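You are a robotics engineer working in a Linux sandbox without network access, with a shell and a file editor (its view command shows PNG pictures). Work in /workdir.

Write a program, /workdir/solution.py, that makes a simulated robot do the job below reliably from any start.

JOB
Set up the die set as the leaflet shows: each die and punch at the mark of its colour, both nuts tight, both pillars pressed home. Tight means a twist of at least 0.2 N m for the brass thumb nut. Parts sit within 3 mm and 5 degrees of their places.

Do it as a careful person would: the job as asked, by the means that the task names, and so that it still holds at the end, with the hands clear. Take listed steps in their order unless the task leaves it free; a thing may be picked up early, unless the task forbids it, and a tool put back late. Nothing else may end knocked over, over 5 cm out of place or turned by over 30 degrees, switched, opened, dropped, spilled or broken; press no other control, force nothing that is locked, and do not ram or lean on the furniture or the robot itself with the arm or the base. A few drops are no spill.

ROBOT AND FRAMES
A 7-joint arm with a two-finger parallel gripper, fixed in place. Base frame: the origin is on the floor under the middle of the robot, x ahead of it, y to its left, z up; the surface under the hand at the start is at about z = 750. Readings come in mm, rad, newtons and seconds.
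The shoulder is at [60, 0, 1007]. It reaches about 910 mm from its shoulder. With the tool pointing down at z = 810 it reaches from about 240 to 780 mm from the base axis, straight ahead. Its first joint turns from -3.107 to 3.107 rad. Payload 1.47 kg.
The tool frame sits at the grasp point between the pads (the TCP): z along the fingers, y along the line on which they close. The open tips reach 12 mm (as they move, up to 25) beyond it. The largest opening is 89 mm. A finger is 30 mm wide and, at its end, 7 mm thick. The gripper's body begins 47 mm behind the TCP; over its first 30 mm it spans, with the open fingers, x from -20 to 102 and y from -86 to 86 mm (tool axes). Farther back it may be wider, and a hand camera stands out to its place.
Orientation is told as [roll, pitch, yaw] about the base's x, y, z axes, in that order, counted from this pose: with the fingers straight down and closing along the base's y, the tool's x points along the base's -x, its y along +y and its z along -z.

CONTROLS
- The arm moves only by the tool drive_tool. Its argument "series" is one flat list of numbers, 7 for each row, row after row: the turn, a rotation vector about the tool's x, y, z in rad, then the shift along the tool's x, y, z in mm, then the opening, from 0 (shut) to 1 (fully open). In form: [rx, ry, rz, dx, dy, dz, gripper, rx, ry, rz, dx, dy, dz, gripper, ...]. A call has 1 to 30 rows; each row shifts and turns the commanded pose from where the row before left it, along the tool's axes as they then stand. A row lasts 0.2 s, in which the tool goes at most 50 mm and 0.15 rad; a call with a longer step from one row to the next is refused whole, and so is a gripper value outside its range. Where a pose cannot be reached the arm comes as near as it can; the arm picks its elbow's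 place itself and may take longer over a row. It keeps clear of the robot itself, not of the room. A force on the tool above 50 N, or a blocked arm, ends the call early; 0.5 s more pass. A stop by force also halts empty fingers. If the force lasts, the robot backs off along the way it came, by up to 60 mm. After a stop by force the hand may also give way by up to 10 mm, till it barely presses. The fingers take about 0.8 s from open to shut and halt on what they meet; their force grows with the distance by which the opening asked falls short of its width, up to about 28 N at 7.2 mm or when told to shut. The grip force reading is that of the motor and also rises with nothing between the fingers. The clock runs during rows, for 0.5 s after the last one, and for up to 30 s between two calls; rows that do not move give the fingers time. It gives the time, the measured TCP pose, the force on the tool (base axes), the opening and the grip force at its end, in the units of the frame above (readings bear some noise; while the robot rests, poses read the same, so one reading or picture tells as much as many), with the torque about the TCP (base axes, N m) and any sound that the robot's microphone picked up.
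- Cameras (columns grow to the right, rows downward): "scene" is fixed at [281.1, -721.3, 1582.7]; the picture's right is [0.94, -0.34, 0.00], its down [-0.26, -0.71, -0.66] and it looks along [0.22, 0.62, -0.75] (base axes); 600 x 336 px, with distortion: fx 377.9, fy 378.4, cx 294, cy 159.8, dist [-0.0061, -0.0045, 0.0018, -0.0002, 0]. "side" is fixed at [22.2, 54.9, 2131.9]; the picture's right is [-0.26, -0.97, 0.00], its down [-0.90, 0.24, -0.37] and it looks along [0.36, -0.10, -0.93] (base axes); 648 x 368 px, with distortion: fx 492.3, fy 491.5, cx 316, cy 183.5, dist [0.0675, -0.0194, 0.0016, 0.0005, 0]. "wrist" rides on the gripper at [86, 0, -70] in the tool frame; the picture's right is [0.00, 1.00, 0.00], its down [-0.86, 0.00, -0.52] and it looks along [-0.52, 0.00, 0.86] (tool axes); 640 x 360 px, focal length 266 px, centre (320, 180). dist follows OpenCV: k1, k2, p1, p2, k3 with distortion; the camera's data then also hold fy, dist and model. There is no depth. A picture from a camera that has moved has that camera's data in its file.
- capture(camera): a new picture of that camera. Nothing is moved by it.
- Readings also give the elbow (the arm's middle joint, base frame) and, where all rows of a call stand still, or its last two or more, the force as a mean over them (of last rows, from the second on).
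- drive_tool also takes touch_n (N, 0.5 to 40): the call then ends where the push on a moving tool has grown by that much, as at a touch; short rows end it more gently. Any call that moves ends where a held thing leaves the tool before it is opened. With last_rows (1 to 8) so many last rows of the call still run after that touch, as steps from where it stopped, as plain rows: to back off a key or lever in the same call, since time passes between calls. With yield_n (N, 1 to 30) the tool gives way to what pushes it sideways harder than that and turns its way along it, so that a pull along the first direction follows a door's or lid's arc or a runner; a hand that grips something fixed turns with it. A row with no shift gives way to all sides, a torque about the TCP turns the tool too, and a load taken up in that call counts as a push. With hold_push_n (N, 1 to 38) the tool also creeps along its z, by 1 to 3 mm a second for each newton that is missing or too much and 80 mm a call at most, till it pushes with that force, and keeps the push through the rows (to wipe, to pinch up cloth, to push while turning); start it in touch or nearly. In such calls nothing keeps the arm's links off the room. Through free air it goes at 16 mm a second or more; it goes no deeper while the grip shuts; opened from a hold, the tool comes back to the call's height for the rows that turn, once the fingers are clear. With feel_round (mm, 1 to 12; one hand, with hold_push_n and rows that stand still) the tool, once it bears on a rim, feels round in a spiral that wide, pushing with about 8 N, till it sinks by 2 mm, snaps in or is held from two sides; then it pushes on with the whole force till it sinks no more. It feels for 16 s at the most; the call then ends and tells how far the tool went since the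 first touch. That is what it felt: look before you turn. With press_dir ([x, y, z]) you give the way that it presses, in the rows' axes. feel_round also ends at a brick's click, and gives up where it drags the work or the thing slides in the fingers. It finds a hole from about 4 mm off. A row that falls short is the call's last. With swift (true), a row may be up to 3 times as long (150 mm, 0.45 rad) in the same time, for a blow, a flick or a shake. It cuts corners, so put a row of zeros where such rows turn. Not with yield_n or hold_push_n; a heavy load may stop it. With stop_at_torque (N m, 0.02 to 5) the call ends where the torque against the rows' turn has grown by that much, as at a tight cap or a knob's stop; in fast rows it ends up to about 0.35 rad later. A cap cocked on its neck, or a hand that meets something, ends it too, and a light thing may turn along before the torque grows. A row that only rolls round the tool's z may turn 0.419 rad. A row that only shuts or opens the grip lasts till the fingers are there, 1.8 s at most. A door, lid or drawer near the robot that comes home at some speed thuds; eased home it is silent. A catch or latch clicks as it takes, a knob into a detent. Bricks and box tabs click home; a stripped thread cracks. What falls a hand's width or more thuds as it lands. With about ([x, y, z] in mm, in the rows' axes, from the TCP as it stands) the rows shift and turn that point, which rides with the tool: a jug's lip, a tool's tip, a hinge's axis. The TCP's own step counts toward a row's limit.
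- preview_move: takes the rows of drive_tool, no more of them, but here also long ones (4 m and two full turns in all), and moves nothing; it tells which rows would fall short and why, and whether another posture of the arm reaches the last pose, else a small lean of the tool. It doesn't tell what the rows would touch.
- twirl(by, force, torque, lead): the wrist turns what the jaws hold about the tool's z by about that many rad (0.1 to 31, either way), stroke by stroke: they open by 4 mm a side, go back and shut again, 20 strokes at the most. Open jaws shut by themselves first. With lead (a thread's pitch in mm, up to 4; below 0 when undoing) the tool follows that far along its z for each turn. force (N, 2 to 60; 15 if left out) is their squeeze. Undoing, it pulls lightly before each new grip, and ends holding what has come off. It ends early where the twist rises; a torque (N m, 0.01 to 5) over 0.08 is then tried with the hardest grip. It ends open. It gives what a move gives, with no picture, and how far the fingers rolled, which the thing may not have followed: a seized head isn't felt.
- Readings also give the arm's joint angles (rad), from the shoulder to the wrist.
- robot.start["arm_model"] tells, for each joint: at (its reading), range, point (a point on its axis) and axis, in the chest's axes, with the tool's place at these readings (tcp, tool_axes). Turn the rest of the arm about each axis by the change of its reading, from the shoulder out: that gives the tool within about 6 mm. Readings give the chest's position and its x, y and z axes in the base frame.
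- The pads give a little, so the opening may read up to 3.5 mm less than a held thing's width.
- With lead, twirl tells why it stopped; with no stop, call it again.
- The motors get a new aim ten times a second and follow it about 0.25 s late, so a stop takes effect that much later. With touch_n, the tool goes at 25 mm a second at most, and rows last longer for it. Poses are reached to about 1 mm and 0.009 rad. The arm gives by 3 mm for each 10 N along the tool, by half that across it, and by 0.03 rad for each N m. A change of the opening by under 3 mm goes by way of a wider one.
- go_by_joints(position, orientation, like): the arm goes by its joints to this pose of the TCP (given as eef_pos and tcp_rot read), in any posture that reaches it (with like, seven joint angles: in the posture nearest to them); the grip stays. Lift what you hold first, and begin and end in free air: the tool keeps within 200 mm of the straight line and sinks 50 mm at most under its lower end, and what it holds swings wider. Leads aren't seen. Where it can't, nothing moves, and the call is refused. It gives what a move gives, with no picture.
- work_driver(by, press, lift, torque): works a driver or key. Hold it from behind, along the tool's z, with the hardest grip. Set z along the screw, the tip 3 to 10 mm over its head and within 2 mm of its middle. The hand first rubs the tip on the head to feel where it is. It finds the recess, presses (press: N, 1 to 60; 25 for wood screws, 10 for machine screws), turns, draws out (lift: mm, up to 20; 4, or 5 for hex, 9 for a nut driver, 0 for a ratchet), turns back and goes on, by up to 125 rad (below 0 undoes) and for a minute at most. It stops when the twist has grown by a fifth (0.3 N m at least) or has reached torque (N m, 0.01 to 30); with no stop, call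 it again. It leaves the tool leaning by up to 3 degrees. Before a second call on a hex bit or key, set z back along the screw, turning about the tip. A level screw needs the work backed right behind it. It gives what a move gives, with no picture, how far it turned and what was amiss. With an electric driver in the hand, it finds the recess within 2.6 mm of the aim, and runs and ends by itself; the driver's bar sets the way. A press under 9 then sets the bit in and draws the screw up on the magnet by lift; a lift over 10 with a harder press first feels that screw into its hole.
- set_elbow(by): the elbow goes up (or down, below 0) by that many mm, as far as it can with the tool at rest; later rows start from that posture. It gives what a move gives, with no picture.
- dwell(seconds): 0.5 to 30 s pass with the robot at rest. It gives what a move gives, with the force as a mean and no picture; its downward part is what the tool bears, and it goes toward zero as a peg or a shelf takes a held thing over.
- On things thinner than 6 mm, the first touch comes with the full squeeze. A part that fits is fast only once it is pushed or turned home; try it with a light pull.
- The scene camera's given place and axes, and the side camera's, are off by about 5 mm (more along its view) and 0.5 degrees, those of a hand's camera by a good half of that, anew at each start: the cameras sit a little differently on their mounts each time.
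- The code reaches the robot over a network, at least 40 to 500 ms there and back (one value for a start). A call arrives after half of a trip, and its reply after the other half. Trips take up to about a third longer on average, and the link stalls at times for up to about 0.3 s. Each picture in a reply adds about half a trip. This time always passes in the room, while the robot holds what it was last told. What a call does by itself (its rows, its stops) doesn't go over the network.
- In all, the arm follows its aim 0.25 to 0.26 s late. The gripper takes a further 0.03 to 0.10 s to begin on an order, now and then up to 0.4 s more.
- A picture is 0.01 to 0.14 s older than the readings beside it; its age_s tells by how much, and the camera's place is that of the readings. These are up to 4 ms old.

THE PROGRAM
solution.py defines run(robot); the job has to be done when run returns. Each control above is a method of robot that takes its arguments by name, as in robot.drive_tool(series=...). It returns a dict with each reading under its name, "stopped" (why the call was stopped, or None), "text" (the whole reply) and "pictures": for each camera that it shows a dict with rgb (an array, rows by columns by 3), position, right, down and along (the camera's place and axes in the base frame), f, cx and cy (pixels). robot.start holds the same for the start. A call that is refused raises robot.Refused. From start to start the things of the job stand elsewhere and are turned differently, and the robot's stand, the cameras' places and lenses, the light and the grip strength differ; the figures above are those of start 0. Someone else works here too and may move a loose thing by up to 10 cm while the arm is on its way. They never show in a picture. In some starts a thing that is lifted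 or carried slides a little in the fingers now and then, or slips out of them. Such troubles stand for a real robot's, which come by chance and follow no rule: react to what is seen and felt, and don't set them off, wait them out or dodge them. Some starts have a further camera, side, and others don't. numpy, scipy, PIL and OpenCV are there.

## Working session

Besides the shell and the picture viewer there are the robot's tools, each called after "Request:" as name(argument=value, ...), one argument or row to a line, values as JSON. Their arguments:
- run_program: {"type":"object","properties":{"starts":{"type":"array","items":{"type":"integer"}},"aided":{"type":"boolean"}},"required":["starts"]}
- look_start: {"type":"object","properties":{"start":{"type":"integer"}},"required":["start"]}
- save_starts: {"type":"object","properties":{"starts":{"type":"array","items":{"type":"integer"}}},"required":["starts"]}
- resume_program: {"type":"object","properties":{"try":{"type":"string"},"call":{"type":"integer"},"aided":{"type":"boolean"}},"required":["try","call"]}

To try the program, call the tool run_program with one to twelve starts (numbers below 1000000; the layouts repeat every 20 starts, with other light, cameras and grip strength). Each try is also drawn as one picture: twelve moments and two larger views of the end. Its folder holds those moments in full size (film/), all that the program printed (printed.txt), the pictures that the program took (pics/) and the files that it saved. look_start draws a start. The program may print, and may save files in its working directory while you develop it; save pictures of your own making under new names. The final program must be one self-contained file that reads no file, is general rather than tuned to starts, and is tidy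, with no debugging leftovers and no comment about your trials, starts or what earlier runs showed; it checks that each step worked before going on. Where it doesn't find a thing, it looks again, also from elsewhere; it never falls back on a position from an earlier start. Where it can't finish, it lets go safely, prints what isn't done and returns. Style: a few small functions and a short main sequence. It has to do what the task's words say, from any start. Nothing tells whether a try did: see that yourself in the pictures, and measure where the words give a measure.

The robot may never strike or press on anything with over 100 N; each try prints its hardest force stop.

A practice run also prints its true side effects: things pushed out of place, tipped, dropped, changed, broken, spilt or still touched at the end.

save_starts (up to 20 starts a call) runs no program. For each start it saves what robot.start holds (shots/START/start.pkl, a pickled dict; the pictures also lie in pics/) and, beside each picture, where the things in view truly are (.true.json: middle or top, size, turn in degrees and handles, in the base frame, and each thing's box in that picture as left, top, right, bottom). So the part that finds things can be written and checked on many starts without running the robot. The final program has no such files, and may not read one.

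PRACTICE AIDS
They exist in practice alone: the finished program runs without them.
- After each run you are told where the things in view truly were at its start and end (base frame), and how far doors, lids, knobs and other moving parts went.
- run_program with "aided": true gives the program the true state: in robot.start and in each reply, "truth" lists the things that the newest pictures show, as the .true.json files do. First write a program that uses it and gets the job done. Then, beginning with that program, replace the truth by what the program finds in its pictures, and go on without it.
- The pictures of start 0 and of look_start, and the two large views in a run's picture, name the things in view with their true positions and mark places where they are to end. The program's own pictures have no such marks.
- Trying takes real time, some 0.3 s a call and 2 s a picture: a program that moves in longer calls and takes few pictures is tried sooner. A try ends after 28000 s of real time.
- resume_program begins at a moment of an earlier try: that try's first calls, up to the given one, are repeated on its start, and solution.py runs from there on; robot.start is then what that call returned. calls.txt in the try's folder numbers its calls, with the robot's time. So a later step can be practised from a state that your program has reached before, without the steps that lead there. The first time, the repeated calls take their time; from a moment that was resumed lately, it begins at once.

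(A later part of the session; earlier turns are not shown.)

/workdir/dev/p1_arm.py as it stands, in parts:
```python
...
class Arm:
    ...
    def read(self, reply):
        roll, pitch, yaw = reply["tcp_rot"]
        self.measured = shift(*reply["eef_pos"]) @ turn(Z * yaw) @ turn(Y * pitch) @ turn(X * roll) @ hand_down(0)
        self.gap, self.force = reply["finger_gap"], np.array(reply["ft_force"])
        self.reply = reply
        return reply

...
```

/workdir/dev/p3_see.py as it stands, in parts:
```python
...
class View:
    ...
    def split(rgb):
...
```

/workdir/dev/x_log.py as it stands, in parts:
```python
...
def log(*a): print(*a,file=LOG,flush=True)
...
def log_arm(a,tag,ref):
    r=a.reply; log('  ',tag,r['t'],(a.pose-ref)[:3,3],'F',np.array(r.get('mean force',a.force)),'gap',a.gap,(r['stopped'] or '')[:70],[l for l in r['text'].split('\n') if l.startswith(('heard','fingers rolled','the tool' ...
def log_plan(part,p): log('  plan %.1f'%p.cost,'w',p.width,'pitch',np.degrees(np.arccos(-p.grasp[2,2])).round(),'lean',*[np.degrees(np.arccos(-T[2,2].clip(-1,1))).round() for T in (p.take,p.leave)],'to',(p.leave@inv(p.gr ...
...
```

```bash
cd /workdir && python3 - <<'E'
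import re,glob,numpy as np
for f in sorted(glob.glob('runs/018_*/log.txt')):
    L=open(f).read().split('\n'); name=''
    for i,l in enumerate(L):
        if 'inspect' in l: name=l.split(']')[1].split('inspect')[0]; 
        if l.startswith('  plan'): pl=' '.join(l.split()[4:9])
        m=re.search(r'in hand.*tilt (\d+) true\[(.*?)\] (\d+)',l)
        if m and 'in hand' in L[i-1]:
            e=np.array(m[2].split(),float)
            if 2.2<np.linalg.norm(e)<30 or (3<abs(int(m[1])-int(m[3]))<170 and np.linalg.norm(e)<30): print(f[14:16],name,pl,re.sub(' +',' ',L[i-1][9:].split('gap')[0]+'>'+l[9:]+L[i+1][:45]))
E
echo; for r in runs/018_*; do grep -B1 "felt" $r/log.txt | grep down | awk -F'[][]' '{printf "[%s] ",$2}' | sed 's/  */ /g'; echo; done;  grep -h twirl runs/018_*/log.txt | sed -e 's/F \[[^]]*\]//; s/the twist.*for/TQ/; s/fingers rolled//; s/twirl [0-9.]*//; s/gap [0-9.]*//;s/  */ /g' | tr -d "'\n" | sed 's/TQ \[[^]]*\]/&\n/g'
```

```text
51  red punch  pitch 90.0 lean 11.0 11.0  p210 0.74 [-3.2 -0. 0.9] rot 2.3 > p211 0.71 [-3.7 -0. 1.5] rot 3.1 gap 53.1 | tilt 79 true[-3. 0.1 -0.2] 80 down 1664.2 [-2. 0.5 -0.2] F [-0.6 -0.1 
57  red punch  pitch 130.0 lean 37.0 51.0  p314 0.51 [-2.2 0. 0.8] rot 1.3 > p315 0.50 [ 0.4 -0. -1.5] rot -0.8 gap 24.8 | tilt 79 true[-2.3 -0.4 1.4] 82 down 2492.7 [-1.7 1.1 -1.2] F [1.5 0.7 0.

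[ 0.2 -0.3 14.6] [ 0.6 -0.2 28.1] [ 1.3 -0.2 5.5] 
[ 1. 0.3 29.8] [ 1.1 0.1 24.7] 
[ 1.2 -0.3 5.6] [0.1 0.6 6.5] 
[ 0.1 -0.2 6.2] [ 1.5 -0.6 7.8] [1. 0.3 2.6] [0.9 0.3 2.5] [-1.7 0.1 7.4] [ 0.7 -0.4 7.3] 
[-1. 0.2 29.6] [ 1.4 -0.1 43.2] [ 1.1 -1.5 35.5] 
[0.9 0.9 2.8] [0.5 0.2 5.6] 
[-0.9 1.5 36.6] [-0.5 0.6 14.5] [1. 0.6 3.5] [ 0. -0.3 5.3] 
[ 0.1 -0.3 14.6] [-1.1 0. 5.3] [0.7 0.6 6.2] 
 [0.1 0.2 5.2] [: 19.024] [ 0.5 -0.7 -1.1] [: 18.5] [ 0.5 -0.5 -2.8] [: 7.016] [ 0.4 -0.6 -3. ] TQ [: 0.035]
 [ 0.5 -0.4 4. ] [: 18.675] [-0.1 -0.4 3.4] [: 18.675] [0.3 0.2 4. ] TQ [: 5.376]
 [0.5 0.2 5.1] [: 18.675] [0.7 0.2 1.4] [: 18.675] [0.3 0.2 1.8] TQ [: 0.559]
 [ 0.1 -0.3 5.2] [: 19.024] [ 0.7 -0.4 1.3] [: 15.359] [ 0. 0.3 -0.2] TQ [: 3.735]
 [ 0.2 -0. 5. ] [: 18.85] [-0.5 0.1 -1.2] [: 18.5] [ 0.1 0.3 -1.3] TQ [: 1.239]
 [-0.3 -0.1 6. ] [: 18.85] [-0.2 -0.1 2. ] [: 19.024] [0.2 0.4 2. ] TQ [: 1.885]
 [ 0.4 -0.4 4.2] [: 18.85] [0.6 0.2 1.6] [: 18.85] [0.6 0.2 1.4] TQ [: 0.209]
 [ 0.7 -0. 4.6] [: 19.024] [-0.3 0.7 -0.2] [: 19.024] [ 0.2 -0. 2.9] TQ [: 0.192]
 [0. 0.1 4. ] [: 18.85] [-0.7 -0.6 -0.8] [: 15.359] [ 0.2 -0.4 -3.2] TQ [: 3.735]
 [ 0. -0.3 5.2] [: 19.024] [ 0. -0.3 2.2] [: 19.024] [0.7 1.9 1.2] TQ [: 3.875]
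 [ 0.6 -0.3 5.2] [: 18.675] [ 0.3 -0. 1.3] [: 18.675] [ 0.2 -0.6 0.4] TQ [: 5.672]
 [-0.1 -0.4 5.3] [: 19.024] [ 1. -0.3 2.3] [: 15.359] [ 0.1 -0.1 -1.1] TQ [: 3.299]
 [0.2 0. 5. ] [: 18.85] [-0.2 0.3 -0. ] [: 18.5] [-0. -0.3 -0.2] TQ [: 10.21]
 [0.2 0.2 4.3] [: 19.024] [-0.2 0.1 0.8] [: 19.024] [ 0.1 0.1 -0.5] TQ [: 3.822]
 [ 0.3 -0.2 4.8] [: 18.5] [ 0.1 -0.4 2.3] [: 18.5] [ 0.1 -0.3 1.9] TQ [: 1.117]
 [ 0.3 -0.2 4.7] [: 19.024] [-0.3 0.3 0.1] [: 15.359] [ 0.4 0.2 -2.9] TQ [: 3.281]
```

```bash
cd /workdir && cat dev/build.sh && wc -l dev/*.py
```

```text
#!/bin/bash
# build.sh final | dev | x_NAME
cd /workdir
if [ "$1" = final ]; then cat dev/p[0-9]*.py | grep -v '# dev$' > solution.py
elif [ "$1" = dev ]; then cat dev/p[0-9]*.py dev/x_log.py > solution.py
else cat dev/p[0-9]*.py dev/x_log.py dev/$1.py > solution.py; fi
python3 -m py_compile solution.py && wc -l solution.py; rm -rf __pycache__
  155 dev/collect.py
   12 dev/data.py
   23 dev/geo.py
   29 dev/lib0.py
   12 dev/mont.py
   13 dev/off.py
  203 dev/p1_arm.py
  162 dev/p2_kit.py
  185 dev/p3_see.py
  124 dev/p4_find.py
  164 dev/p5_plan.py
  172 dev/p6_cell.py
  197 dev/p7_job.py
   16 dev/sim.py
   19 dev/x_cmd.py
   22 dev/x_collect.py
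   33 dev/x_log.py
   55 dev/x_phys.py
   29 dev/x_pil.py
 1625 total
```

```bash
cd /workdir && cat dev/p1*.py dev/p2*.py
```

```text
"""Sets up the die set: dies, spacers, guide plate, nuts, pillars, sleeves, punches, striker.

Lengths are in mm. Poses are 4 x 4 matrices in the kit's frame, whose origin lies on the
table under the middle of the die base, with y along the row of pockets and z up.
"""
from dataclasses import dataclass
from functools import lru_cache
from itertools import product

import cv2
import numpy as np
from numpy.linalg import inv, norm
from scipy import ndimage
from scipy.optimize import linear_sum_assignment
from scipy.spatial.transform import Rotation

X, Y, Z = np.eye(3)


class Trouble(Exception):
    """A step did not work out; it may be tried again."""


# ---------------------------------------------------------------- geometry

def unit(v):
    return v / np.maximum(norm(v, axis=-1, keepdims=True), 1e-9)


def dot(a, b):
    return (a * b).sum(-1)


def ramp(value, easy, limit):
    """A cost: 0 up to the easy value, 1 at the limit, infinite beyond it."""
    return np.where(value > limit, np.inf, np.maximum(value - easy, 0) / (limit - easy))


def shift(*v):
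    T = np.eye(4)
    T[:3, 3] = v
    return T


def turn(rotvec):
    T = np.eye(4)
    T[:3, :3] = cv2.Rodrigues(np.asarray(rotvec, float))[0]
    return T


def rotvec(T):
    return Rotation.from_matrix(T[:3, :3]).as_rotvec()


def apply(T, points):
    return points @ np.swapaxes(T[..., :3, :3], -1, -2) + T[..., None, :3, 3]


def heading(angle):
    return np.array([np.cos(angle), np.sin(angle), 0.0])


def swing(a, b):
    """The shortest turn that takes direction a to direction b."""
    axis = np.cross(a, b)
    return turn((unit(axis) if norm(axis) > 1e-9 else X) * np.arctan2(norm(axis), a @ b))


def hand_down(yaw):
    return turn(Z * yaw) @ turn(Y * np.pi)


def drawn_back(tool, distance):
    """The tool's pose moved up, in the plane of its pads."""
    return shift(*distance * unit(Z - tool[2, 1] * tool[:3, 1])) @ tool


def glide(A, B, step, twist=0.12):
    """Poses from A to B. The yaw goes by way of 180 degrees, the middle of the wrist's range."""
    def numbers(T):
        lean = swing(-Z, T[:3, 2])
        y = (lean.T @ T)[:3, 1]
        ahead = np.arctan2(T[1, 3], T[0, 3])
        return np.r_[T[:3, 3], rotvec(lean), (np.arctan2(-y[0], y[1]) - ahead) % (2 * np.pi) + ahead]
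    a, b = numbers(A), numbers(B)
    count = int(max(norm((b - a)[:3]) / step, (norm((b - a)[3:6]) + abs(b - a)[6]) / twist)) + 1
    return [shift(*v[:3]) @ turn(v[3:6]) @ hand_down(v[6]) for v in np.linspace(a, b, count + 1)[1:]]


# ---------------------------------------------------------------- the arm

FULL_GAP = 88.8
SHOULDER = np.array([60, 0, 1007])


class Arm:
    """Moves the tool to poses given in the kit's frame, and keeps the newest readings."""

    def __init__(self, robot):
        self.robot = robot
        self.kit, self.mount = shift(620, 0, 750), np.eye(4)
        self.read(robot.start)
        self.aim, self.adrift, self.opening = self.measured, True, self.gap

    def read(self, reply):
        roll, pitch, yaw = reply["tcp_rot"]
        self.measured = shift(*reply["eef_pos"]) @ turn(Z * yaw) @ turn(Y * pitch) @ turn(X * roll) @ hand_down(0)
        self.gap, self.force = reply["finger_gap"], np.array(reply["ft_force"])
        self.reply = reply
        return reply

    @property
    def pose(self):
        return inv(self.kit) @ self.measured

    @property
    def wanted(self):
        return inv(self.kit) @ self.aim

    def strain(self, T):
        """How awkward tool poses are for the arm with its elbow up; infinite if out of reach."""
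        T = self.kit @ T
        z = T[..., :3, 2]
        behind = T[..., :3, 3] - 247 * z - SHOULDER
        forearm, bend = behind * (1, 1, 0), 1
        for _ in range(3):
            offset = unit(forearm - dot(forearm, z)[..., None] * z)
            wrist = behind - 76 * offset
            far, out = norm(wrist, axis=-1, keepdims=True), unit(wrist)
            down = unit(out * out[..., 2:] - Z)
            droop = np.arccos(np.clip((far ** 2 + 351 ** 2 - 298 ** 2) / (2 * far * 351), -1, 1)) + 0.22
            forearm = (np.cos(droop) + 0.3) * out + np.sin(droop) * down
            bend = np.minimum(bend, dot(np.cos(droop) * down - np.sin(droop) * out, z))
        return (ramp(far[..., 0], 610, 642) + ramp(-far[..., 0], -300, -225) + ramp(-bend, -0.55, -0.15)
                + ramp(-dot(T[..., :3, 0], offset), 0.4, 0.87))

    def go_by_joints(self, aim, like):
        angles = Rotation.from_matrix((aim @ hand_down(0))[:3, :3]).as_euler("xyz")
        self.read(self.robot.go_by_joints(position=aim[:3, 3].tolist(), orientation=angles.tolist(), like=like))
        self.aim, self.adrift = aim, False

    def home(self):
        self.go_by_joints(shift(480, 0, 1050) @ hand_down(np.pi), [0, 0, 0, 1.6, 0, 1.6, 0])

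    def mind_posture(self):
        """The elbow wanders, the wrist may flip, and the aim drifts in a push; in free air this puts them right."""
        joints = list(self.reply["joint angles"])
        if joints[5] < 0 and abs(joints[4]) > 1.2:
            log("FLIPPED", joints)  # dev
            self.move(shift(0, 0, 300 - self.wanted[2, 3]) @ self.wanted)
            return self.home()
        if self.adrift:
            self.go_by_joints(self.aim, joints)
        if abs(joints[2]) > 0.35:
            self.read(self.robot.set_elbow(by=300))

    def lose_aim(self):
        self.aim, self.adrift = self.measured, True

    def drive(self, steps, **options):
        rows = [[*rotvec(S), *S[:3, 3], min(1, self.opening / FULL_GAP)] for S in steps]
        options = {name: value for name, value in options.items() if value}
        return self.read(self.robot.drive_tool(series=np.ravel(rows).tolist(), **options))

    def move(self, *goals, step=40, rest=1, touch=None):
        """Goes through the goals and comes to rest; False if the call was stopped on the way."""
        path = [self.aim]
        for goal in goals:
            path += glide(path[-1], self.kit @ goal, step)
        for first in range(0, len(path) - 1, 30 - rest):
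            leg = path[first:first + 31 - rest]
            stopped = self.drive([inv(A) @ B for A, B in zip(leg, leg[1:])] + [np.eye(4)] * rest, touch_n=touch)["stopped"]
            if stopped and "row's line" in stopped:
                line = [T for A, B in zip(leg, leg[1:]) for T in glide(A, B, 0.3)]
                self.aim = min(line, key=lambda T: norm((T - self.measured)[:3, 3]))
            elif stopped or norm((leg[-1] - self.measured)[:3, 3]) > 9 + norm(self.force):
                self.lose_aim()
                raise Trouble(stopped or "the arm fell short")
            else:
                self.aim = leg[-1]
            if stopped:
                return False
        return True

    def rise(self, distance, step=8):
        """Goes up, in the plane of the pads."""
        return self.move(drawn_back(self.wanted, distance), step=step)

    def grip(self, opening):
        self.opening = opening
        self.drive([np.eye(4)] * 2)

    def holds(self, width):
        return self.opening == 0 and -4.5 < self.gap - width < 2.5

    def press(self, *forces, feel=None, stroke=0 * X):
        """Pushes down with each force in turn, feeling round or stroking if asked, and eases off; gives what is told."""
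        told, axes = "", self.pose[:3, :3]
        for force, spiral, way in [(force, feel, stroke) for force in forces] + [(1.5, None, 0 * X)]:
            steps = [shift(*way @ axes / 10)] * 10
            told += self.drive(steps, hold_push_n=force, feel_round=spiral, press_dir=(-Z @ axes).tolist())["text"]
        self.lose_aim()
        return told


# ---------------------------------------------------------------- shapes

HUES = {"red": 2, "orange": 21, "yellow": 43, "green": 127, "blue": 217}
COLOURS = ["red", "yellow", "green", "blue"]
BOARD, BASE_TOP = 12, 36
THREAD = 7.5  # how far above its seat a nut takes to the thread
POCKETS, STUDS, PILLAR_HOLES = (54, 18, -18, -54), (88, -88), (122, -122)
RACK_HOLES = [(35, y) for y in (200, 255, 310, 365)]
STAND_HOLES = [(35, -245), (35, -315)]

# What is built onto the kit's board, as boxes: x from, x to, y from, y to, top.
FIXTURES = ([(-194, 94, -397, 397, BOARD), (-48, 48, -140, 140, BASE_TOP),
             (18, 52, 184, 381, 36), (18, 52, -332, -228, 28), (-130, 75, 443, 600, 8)]
            + [(-57, 57, y - 18, y + 18, 21) for y in (-131, 131)]
            + [(-61, -49, y - 6, y + 6, 21) for _, y in RACK_HOLES]
            + [(-4, 4, y - 4, y + 4, 81) for y in STUDS]
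            + [(-160, -116, y - 5, y + 5, 20) for y in (-350, -214, -78, 78)])


class Shape:
    """A rigid thing: drums round its z axis, maybe a slab, and samples of its edges.

    An edge's look says what lies inside it: the thing's "colour", "bare" of that colour, "dark",
    or metal of any shade ("steel", "brass").
    """

    def __init__(self, drums=(), circles=(), slab=None, rectangles=(), lying_tilt=0.0, reversible=False):
        self.drums, self.slab, self.lying_tilt, self.reversible = drums, slab, lying_tilt, reversible
        samples = []

        def ring(radius, centre, face, mode, look, count=24):
            for out in map(heading, (np.arange(count) + 0.5) * 2 * np.pi / count):
                samples.append((centre + radius * out, out, face * Z, mode, look))

        def frame(half_x, half_y, centre, face, mode, look):
            for side, (out, reach, half) in product((1, -1), ((X, half_x, half_y), (Y, half_y, half_x))):
                for along in np.linspace(2 - half, half - 2, int(half / 4) + 4):
                    samples.append((centre + side * reach * out + along * np.cross(Z, out), side * out, face * Z, mode, look))
        for radius, low, high, look in drums:
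            ring(radius - 0.25, (low + 0.25) * Z, -1, "rim", look)
            ring(radius - 0.25, (high - 0.25) * Z, 1, "rim", look)
            for z in np.arange(low + 2, high - 1, 3):
                ring(radius, z * Z, 0, "side", look, 36)
        for radius, y, z, look in circles:
            ring(radius, y * Y + z * Z, 1 if z else -1, "flat", look, 16)
        for x, y, z, half_x, half_y, look in rectangles:
            frame(half_x, half_y, (x, y, z), 1, "flat", look)
        for z, face in ((0, -1), (12, 1)) if slab else ():
            frame(*slab[:2], z * Z, face, "rim", "steel")
        self.points, self.outs, self.faces, modes, self.looks = map(np.array, zip(*samples))
        self.rim, self.side = modes == "rim", modes == "side"
        self.tangents = np.where(self.side[:, None], Z, np.cross(Z, self.outs))
        self.radius, self.neck, self.height = drums[-1][:3] if drums else (0, 0, 12)
        self.head = max((self.neck + self.height) / 2, self.height - 18)
        self.long = bool(slab) or self.height > 60
        self.width = 2 * (slab[0] if slab else self.radius)

    def lowest(self, T):
        return apply(T, self.points)[:, 2].min() - 0.25


SHAPES = {
    "die": Shape([(12, 0, 19.7, "steel"), (12.4, 19.7, 30, "colour")], [(8, 0, 30, "bare")]),
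    "punch": Shape([(3.3, 0, 6.5, "steel"), (6, 6.5, 39, "steel"), (11.7, 39, 52.4, "colour")], lying_tilt=0.19),
    "sleeve": Shape([(10.8, 0, 24, "colour")], [(6.5, 0, z, "dark") for z in (0, 24)], reversible=True),
    "spacer": Shape([(10, 0, 18, "dark")], [(4.9, 0, z, "dark") for z in (0, 18)], reversible=True),
    "nut": Shape([(7, 0, 4.7, "brass"), (12.7, 4.7, 14, "colour")], [(3.9, 0, z, "dark") for z in (0, 14)]),
    "pillar": Shape([(7, 0, 16, "steel"), (10, 16, 19, "steel"), (7, 19, 110, "steel")]),
    "guide plate": Shape([], [(5.3, y, 12, "dark") for y in STUDS] + [(7, y, 12, "steel") for y in POCKETS],
                         (24, 106, 16), [(0, 0, 12, 24, 106, "steel")]),
    "striker plate": Shape([(12.5, 12, 42, "steel")], [(8.5, y, 12, "dark") for y in PILLAR_HOLES],
                           (22, 140, 12), [(0, 0, 12, 22, 140, "steel")]),
    "leaflet": Shape([], [], (210, 150, 12), [(0, 0, 12, 210, 150, "steel"), (130, -100, 12, 69, 11.3, "dark")]),
}


def apart(shape, A, B):
    """How far two poses of a part differ, at the worse end of its slab or head."""
    ends = np.outer((1, -1), shape.slab[1] * Y) if shape.slab else np.outer((shape.neck, shape.height), Z)
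    a, b = apply(A, ends), apply(B, ends)
    return min(norm(a - c, axis=1).max() for c in [b] + [b[::-1]] * bool(shape.slab or shape.reversible))


@dataclass(eq=False)
class Part:
    kind: str
    colour: str
    goal: np.ndarray
    pose: np.ndarray = None
    done: bool = False
    fast: bool = False
    stops: int = 0

    @property
    def shape(self):
        return SHAPES[self.kind]

    @property
    def head(self):
        """The middle of the piece by which the part is found and gripped."""
        return self.pose[:3, 3] + self.shape.head * self.pose[:3, 2]

    def __str__(self):
        return f"{self.colour} {self.kind}" if self.kind in ("die", "punch") else self.kind


def leaflet(colours):
    """The leaflet's steps, each a list of parts with their places."""
    steps = [("die", colours, POCKETS, 18), ("spacer", ["dark"] * 2, STUDS, 36), ("guide plate", ["dark"], [0], 54),
             ("nut", ["yellow"] * 2, STUDS, 66), ("pillar", ["dark"] * 2, PILLAR_HOLES, 20),
             ("sleeve", ["orange"] * 4, POCKETS, 66), ("punch", colours, POCKETS, 51), ("striker plate", ["dark"], [0], 104)]
    return [[Part(kind, colour, shift(0, y, z)) for colour, y in zip(tints, ys)] for kind, tints, ys, z in steps]


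def box(xs, ys, zs):
    return np.array(list(product(xs, ys, zs)), float)


def tip_reach(gap):
    return np.interp(gap, [31, 45, 67, 89], [25.1, 23.6, 19.7, 12.4])


CIRCLE = np.array([heading(a) for a in np.arange(20) * np.pi / 10])


class Relief:
    """How high things stand, on a grid of 1 mm."""
    ORIGIN = np.array([520, 700])

    def __init__(self, parts=()):
        self.top = np.zeros((900, 1400), np.float32)
        for x0, x1, y0, y1, top in FIXTURES:
            self.add(box((x0, x1), (y0, y1), [top]))
        for part in parts:
            shape = part.shape
            for radius, low, high, _ in shape.drums:
                self.add(apply(part.pose, np.vstack([radius * CIRCLE + z * Z for z in (low, high)])))
            if shape.slab:
                half_x, half_y, thick = shape.slab
                cuts = np.linspace(-half_y, half_y, 2 + int(20 * abs(part.pose[2, 1])))
                for ys in zip(cuts, cuts[1:]):
                    self.add(apply(part.pose, box((-half_x, half_x), ys, (0, thick))))

    def add(self, points):
        outline = cv2.convexHull(np.round(points[:, 1::-1] + self.ORIGIN[::-1]).astype(np.int32))
        layer = cv2.fillConvexPoly(np.zeros_like(self.top), outline, float(points[:, 2].max()))
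        np.maximum(self.top, layer, out=self.top)

    def cells(self, points):
        index = np.clip(np.round(points[..., :2] + self.ORIGIN), 0, np.array(self.top.shape) - 1).astype(int)
        return index[..., 0], index[..., 1]

    def under(self, points):
        return self.top[self.cells(points)]

    def free(self, points):
        return points[..., 2] > cv2.dilate(self.top, np.ones((7, 7)))[self.cells(points)]


GROUND = Relief()
```

```bash
cd /workdir && cat dev/p6*.py dev/p7*.py
```

```text
# ---------------------------------------------------------------- looking round

PLAIN, DOUBTFUL = 0.7, 0.45


class Bench:
    """The arm, the parts and what is known of where they are."""

    def __init__(self, robot):
        self.arm, self.parts = Arm(robot), []

    def others(self, *without):
        return [p for p in self.parts if p not in without and p.pose is not None]

    def travel(self, goal, part=None, held=None):
        """Takes the tool up, across and down to the goal; with a part in the fingers, more gently."""
        arm, load = self.arm, [apply(held, part.shape.points[::3])] if part else []
        points = np.vstack([*hand_points(round(max(arm.gap, arm.opening))), *load])
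        up, down = Room(arm, self.others(part)).route(arm.wanted, goal, points)
        arm.move(*up, down[0], step=25 if part else 40)
        arm.mind_posture()
        if not arm.move(*down, goal, step=20, touch=12 if part else None):
            raise Trouble("it met something on the way down")

    def snap(self):
        return View(self.arm, self.arm.robot.capture(camera="wrist")["pictures"]["wrist"])

    def look(self, point, distance, outward=0.0, leftward=0.0, roll=0.0):
        """A view of the point from above, slanting as asked, or from as near there as the arm can get."""
        room = Room(self.arm, self.others())
        x, y, _ = apply(self.arm.kit, np.array(point))[0] - SHOULDER
        ahead = np.arctan2(y, x)
        upright = hand_down(np.pi + ahead + roll) @ turn(0.36 * Y) @ CAMERA
        upright[:3, 3] = 0
        choices = box(range(0, 200, 20), np.arange(-0.8, 1.3, 0.1), [0])
        slants = unit(Z + np.outer(outward - choices[:, 1], heading(ahead)) + leftward * heading(ahead + np.pi / 2))
        tools = np.array([shift(*point + (distance + back) * slant) @ swing(Z, slant) @ upright @ inv(CAMERA)
                          for back, slant in zip(choices[:, 0], slants)])
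        cost = abs(choices) @ (0.02, 5, 0) + room.rate(shift(0, 0, -25) @ tools, 10, level=False)
        if np.isinf(cost.min()):
            raise Trouble("the place is out of sight")
        self.arm.opening = 10
        self.travel(tools[cost.argmin()])
        return self.snap()

    def overview(self, offset=0):
        rows = ((70, 0, range(-360, 500, 160)), (-100, 0.1, range(440, -400, -200)), (-250, 0.3, range(-300, 500, 170)))
        return [self.look(np.array([x - offset / 2, y + offset, 0]), 300, slant) for x, slant, ys in rows for y in ys]

    def close_views(self, point, colour, distance=200):
        views = []
        for slant in ((0.1, 0.5), (-0.5, 0), (0.1, -0.5), (0.5, 0), (-0.4, -0.5), (-0.4, 0.5)):
            if sum(view.sees(point, colour) for view in views) < 3:
                views.append(self.look(point, distance, *slant))
        return views

    def find_kit(self):
        """Finds the base by its marks and measures it; gives the marks' colours and views of the whole table."""
        arm = self.arm
        arm.home()
        for x, y, slant in ((0, 0, 0), (0, 150, 0.2), (0, -150, 0.2), (-120, 0, 0.3), (80, 0, -0.2)):
            view = self.look(np.array([x, y, 0]), 370, slant)
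            kit, colours = find_marks(view)
            if colours:
                break
        else:
            raise Trouble("the die base is not to be seen")
        arm.kit = arm.kit @ kit
        self.parts = [Part("pillar", "dark", None, shift(x, y, BOARD)) for x, y in STAND_HOLES]
        ways = ((0.3, 0, 0), (-0.1, -0.3, -1.9), (-0.3, 0, 0), (-0.1, 0.3, 1.9))
        views = [view] + [self.look(np.array([-38, 0, BASE_TOP]), 200, *way) for way in ways] + self.overview()
        score = calibrate(arm, base_shape(colours), views)
        log("kit", arm.kit[:3, 3], rotvec(arm.kit) * 1000, colours, round(score, 2))  # dev
        if score < DOUBTFUL:
            raise Trouble("the die base could not be measured")
        return colours, views

    def survey(self):
        """Finds the kit, the leaflet and the parts; gives the leaflet's steps."""
        colours, views = self.find_kit()
        steps = leaflet(colours)
        self.parts = [Part("leaflet", "paper", None, find_leaflet(views), done=True)] + [p for step in steps for p in step]
        self.locate(views)
        return steps

    def locate_round(self, parts, views):
        """Shares out the lumps of one colour among these parts, after a closer look at those in doubt."""
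        def fits(spot, views):
            return {kind: best_fit(SHAPES[kind], colour, resting_poses(SHAPES[kind], spot), views) for kind in {p.kind for p in parts}}

        def ranked(spots):
            """Best first, without the poor ones and those that repeat a better one."""
            kept = []
            for found in sorted(spots, key=lambda found: -max(score for score, _ in found.values())):
                kind = max(found, key=lambda kind: found[kind][0])
                score, head = found[kind][0], apply(found[kind][1], SHAPES[kind].head * Z)[0]
                if score > 0.3 and all(norm(head - other) > 17 for other in known + [spot[1] for spot in kept]):
                    kept.append((score > PLAIN and sum(s > score - 0.12 for s, _ in found.values()) == 1, head, found))
            return kept
        colour, known = parts[0].colour, [p.head for p in self.others(*parts)]
        lumps = find_lumps(views, colour, Relief(self.others(*parts)))[:len(parts) + (12 if colour == "dark" else 3)]
        spots = ranked([fits(lump, views) for lump in lumps])[:len(parts) + 2]
        log("  lumps", colour, [(h.round().tolist(), {k: round(float(s), 2) for k, (s, _) in f.items()}) for _, h, f in spots])  # dev
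        checked = [found for plain, _, found in spots if plain]
        for plain, head, _ in spots:
            if not plain and sum(max(s for s, _ in found.values()) > 0.58 for *_, found in ranked(checked)) < len(parts):
                checked.append(fits(head, self.close_views(head, colour)))
                log("   close", head.round(), {k: round(float(s), 2) for k, (s, _) in checked[-1].items()})  # dev
        spots = [found for *_, found in ranked(checked)]
        scores = np.array([[found[part.kind][0] for found in spots] for part in parts])
        for i, j in zip(*linear_sum_assignment(scores, maximize=True)):
            if scores[i, j] > max(DOUBTFUL, scores[:, j].max() - 0.1):
                parts[i].pose = spots[j][parts[i].kind][1]

    def locate_long(self, part, views, guesses=()):
        """Finds a plate or a pillar by its long sides; a pillar is first sought standing."""
        shape, relief = part.shape, Relief(self.others(part))

        def rounds():
            if shape.slab:
                yield [*guesses, *(T @ shift(0, 0, -12) for T in find_bars(views, *shape.slab[:2], relief))]
            else:
                yield [*guesses, *(shift(x, y, BOARD) for x, y in STAND_HOLES if relief.free(np.array([x, y, 100])))]
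                yield [T @ turn(X * side * np.pi / 2) @ shift(0, 0, -55) for T in find_bars(views, 7, 55, relief) for side in (1, -1)]
        for poses in rounds():
            score, T = max((best_fit(shape, "dark", [T], views) for T in poses), key=lambda f: f[0], default=(0, None))
            log("  bar", part, round(score, 2))  # dev
            if score > DOUBTFUL:
                return T

    def locate(self, views):
        """Looks in these views for every part whose place is unknown."""
        lost = [part for part in self.parts if part.pose is None]
        for part in lost:
            if part.shape.long:
                part.pose = self.locate_long(part, views)
        for colour in (*HUES, "dark"):
            parts = [part for part in lost if part.colour == colour and not part.shape.long]
            if parts:
                self.locate_round(parts, views)

    def measure(self, part):
        """The part's pose as seen from close by, or None if it is not where it was."""
        views = self.close_views(part.head, part.colour)
        if part.shape.long:
            return self.locate_long(part, views, [part.pose @ swing(Z, part.pose[2, :3]), part.pose])
        score, T = best_fit(part.shape, part.colour, resting_poses(part.shape, part.head), views)
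        log("  round", part, round(score, 2))  # dev
        return T if score > DOUBTFUL else None

    def inspect(self, part):
        """Measures the part; if it is not where it was, searches round there, then everywhere."""
        last = np.zeros(3) if part.pose is None else part.head * (1, 1, 0)
        for search in (lambda: self.close_views(last, "dark", 300), self.overview, lambda: self.overview(60), None):
            part.pose = None if part.pose is None else self.measure(part)
            if part.pose is not None:
                log_pose(self, part, "inspect")  # dev
                return
            if search:
                self.locate(search())
        raise Trouble("it is not to be found")

    def take_stock(self):
        """Finds again whichever loose parts are no longer where they were."""
        views = self.overview(30)
        for part in self.others():
            if not part.done and fit(part.shape, part.colour, part.pose, nearest(views, part.head, part.colour), LEVEL)[1] < 0.3:
                log("GONE", part)  # dev
                part.pose = None
        self.locate(views)


# ---------------------------------------------------------------- handling

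TIGHT = 0.3


def seen_in_hand(bench, part, held):
    """The part's pose in the tool's frame as one picture shows it, and how well that fits."""
    tool = bench.arm.pose
    play = np.array([[*8 * tool[:3, 0], 0, 0, 0], [*8 * tool[:3, 2], 0, 0, 0], [0, 0, 0, *0.5 * tool[:3, 1]]])
    T, score = fit(part.shape, part.colour, tool @ held, [bench.snap()], play, (6, 4, 3, 2, 1.5, 1.5))
    log_held(bench, part, held, inv(tool) @ T, score)  # dev
    return inv(tool) @ T, score


def pick(bench, part, plan):
    """Grips the part; gives its pose in the tool's frame."""
    arm = bench.arm
    arm.opening = plan.width + 7
    bench.travel(drawn_back(plan.take, 45))
    T, score = fit(part.shape, part.colour, part.pose, [bench.snap()], LEVEL)
    log("  before grip", round(score, 2), (T - part.pose)[:3, 3])  # dev
    if score < 0.1 or apart(part.shape, T, part.pose) > 3.5:
        raise Trouble("it has moved")
    arm.move(plan.take, step=4.5, touch=5)
    log_arm(arm, "at take", plan.take)  # dev
    if norm((arm.pose - plan.take)[:3, 3]) > 3.5:
        raise Trouble("the fingers met something")
    arm.grip(0)
    if not arm.holds(plan.width):
        arm.grip(max(plan.width, arm.gap) + 7)
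        raise Trouble("the grip missed")
    return inv(plan.grasp @ shift(*(inv(plan.take) @ arm.pose)[:3, 3] * (1, 0, 1)))


def carry(bench, part, held, tool):
    """Lifts the gripped part and takes it over everything to this pose of the tool."""
    bench.arm.move(shift(0, 0, 30) @ bench.arm.wanted, step=8)
    bench.travel(tool, part, held)


def seat(bench, part, plan, held):
    """Carries the part to its place and lowers it till it bears, feeling for the way in if it stands on a rim."""
    arm = bench.arm
    before, _ = seen_in_hand(bench, part, held)
    carry(bench, part, held, shift(0, 0, plan.depth + 25) @ plan.leave)
    after, _ = seen_in_hand(bench, part, held)
    leave = plan.leave @ inv(held @ plan.grasp)
    arm.move(shift(0, 0, plan.depth + 18) @ leave, shift(0, 0, -6) @ leave, step=3, touch=5)
    log_arm(arm, "down", leave)  # dev
    for force in (10, 13, None):
        if arm.pose[2, 3] - leave[2, 3] < (10.5 if part.kind == "pillar" and plan.final else 2.5):
            return
        if force:
            arm.press(force, feel=4)
            log_arm(arm, "felt", leave)  # dev
    raise Trouble("it would not go in")


def transfer(bench, part, plan):
    """Carries out a plan. A part that can't be seated is put back where it was."""
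    arm = bench.arm
    log_plan(part, plan)  # dev
    held = pick(bench, part, plan)
    try:
        seat(bench, part, plan, held)
        part.stops += not plan.final
    except Trouble:
        if arm.holds(plan.width):
            carry(bench, part, held, shift(0, 0, 40) @ plan.take)
            arm.move(plan.take, step=3, touch=5)
        raise
    finally:
        part.pose = arm.pose @ held
    arm.grip(plan.width + 5)
    arm.rise(30, step=5)


def let_go(arm):
    """Sets down whatever the fingers hold and takes them away."""
    if arm.opening == 0 and arm.gap > 5:
        arm.move(shift(0, 0, 20 - arm.wanted[2, 3]) @ arm.wanted, step=3, touch=4)
        arm.grip(arm.gap + 6)
    arm.rise(40, step=6)


def come_down_on(bench, part, height, gap):
    """Brings the fingers, pointing straight down, over the part's place; gives the pose with their tips at that height."""
    tools = np.array([part.goal @ shift(0, 0, height + tip_reach(gap)) @ hand_down(yaw) for yaw in np.radians(range(0, 360, 10))])
    tool = tools[np.argmin(np.minimum(bench.arm.strain(tools), 9) - 0.1 * tools[:, 0, 0])]
    bench.arm.opening = gap
    bench.travel(drawn_back(tool, 35))
    return tool


def tighten(bench, nut):
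    """Twirls the nut down its stud till it takes the torque."""
    arm, rise = bench.arm, nut.pose[2, 3] - nut.goal[2, 3]
    tool = come_down_on(bench, nut, 7, 32)
    for turns in range(7):
        arm.move(drawn_back(tool, max(2, rise - 3 * turns)), step=4)
        stopped = arm.read(arm.robot.twirl(by=25, lead=1.25, torque=TIGHT))["stopped"]
        arm.opening = arm.gap
        arm.lose_aim()
        log_arm(arm, "twirl", tool)  # dev
        if stopped:
            return "torque asked for" in stopped


def press_home(bench, pillar):
    """Presses on the pillar's top with shut fingers; it is home if it snapped in or stands that low."""
    arm, tool = bench.arm, come_down_on(bench, pillar, pillar.shape.height + 1, 0)
    arm.move(drawn_back(tool, -4), step=3, touch=4)
    heard = arm.press(14, 19, 24)
    log_arm(arm, "pressed " + str("snap" in heard), tool)  # dev
    return "snap" in heard or abs(arm.pose[2, 3] - tool[2, 3]) < 0.8


FASTENINGS = {"nut": tighten, "pillar": press_home}


def roll(bench, part):
    """Rolls a lying part a little way under the shut fingers."""
    arm = bench.arm
    tool, stroke = plan_roll(Room(arm, bench.others(part)), part)
    arm.opening = 0
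    bench.travel(drawn_back(tool, 30))
    arm.move(drawn_back(tool, -3), step=2.5, touch=3)
    log_arm(arm, f"roll {stroke}", tool)  # dev
    arm.press(4, stroke=stroke)
    log_arm(arm, "rolled", tool)  # dev
    arm.rise(20, step=5)
    part.pose = shift(*stroke / 2) @ part.pose


def relocate(bench, part):
    """Moves the part on; where it can't be gripped, moves a neighbour that is in the way, or rolls it clear."""
    def plan_for(mover, *without):
        return make_plan(Room(bench.arm, bench.others(mover, *without)), mover, aside=mover.kind != part.kind)

    def distance(other):
        return norm((apply(other.pose, other.shape.points) - part.head)[:, :2], axis=1).min()
    near = sorted((p for p in bench.others(part) if not p.done and distance(p) < 120), key=distance)
    if plan := plan_for(part):
        return transfer(bench, part, plan)
    for count, other in enumerate(near, 1):
        if plan_for(part, *near[:count]):
            bench.inspect(other)
            if plan := plan_for(other):
                return transfer(bench, other, plan)
    roll(bench, part)


def advance(bench, part):
    """Looks at the part, and does the next thing that it needs."""
    bench.inspect(part)
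    fasten = FASTENINGS.get(part.kind)
    if fasten and not part.fast and apart(part.shape, part.pose, shift(0, 0, 4) @ part.goal) < 8:
        part.fast, part.pose = fasten(bench, part), part.goal
        bench.arm.rise(25, step=5)
    elif apart(part.shape, part.pose, part.goal) < (6 if part.kind == "pillar" else 2.5):
        part.done = True
    else:
        part.fast = False
        relocate(bench, part)


def do_step(bench, parts):
    """Works at the parts of one step, the awkward ones first, till all are in place or the tries run out."""
    troubles, parts = dict.fromkeys(parts, 0), sorted(parts, key=lambda p: p.pose is None or p.pose[2, 2] > 0.9)
    for _ in range(10 + 5 * len(parts)):
        part = min((p for p in parts if not p.done), key=lambda p: troubles[p] // 3)
        try:
            advance(bench, part)
        except (Trouble, bench.arm.robot.Refused) as trouble:
            print(f"{part}: {trouble}")
            log("TROUBLE", part, trouble)  # dev
            log_arm(bench.arm, "trouble", np.eye(4))  # dev
            troubles[part] += 1
            let_go(bench.arm)
            if troubles[part] % 3 == 2:
                bench.take_stock()
        if all(part.done for part in parts):
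            return
    raise Trouble("too many tries")


def run(robot):
    bench = Bench(robot)
    try:
        for step in bench.survey():
            do_step(bench, step)
        print("The die set is put together.")
    except (Trouble, robot.Refused) as trouble:
        print(f"Stopped: {trouble}. Not done:", ", ".join(str(part) for part in bench.parts if not part.done))
    bench.look(np.array([-60, 0, 0]), 380)
```

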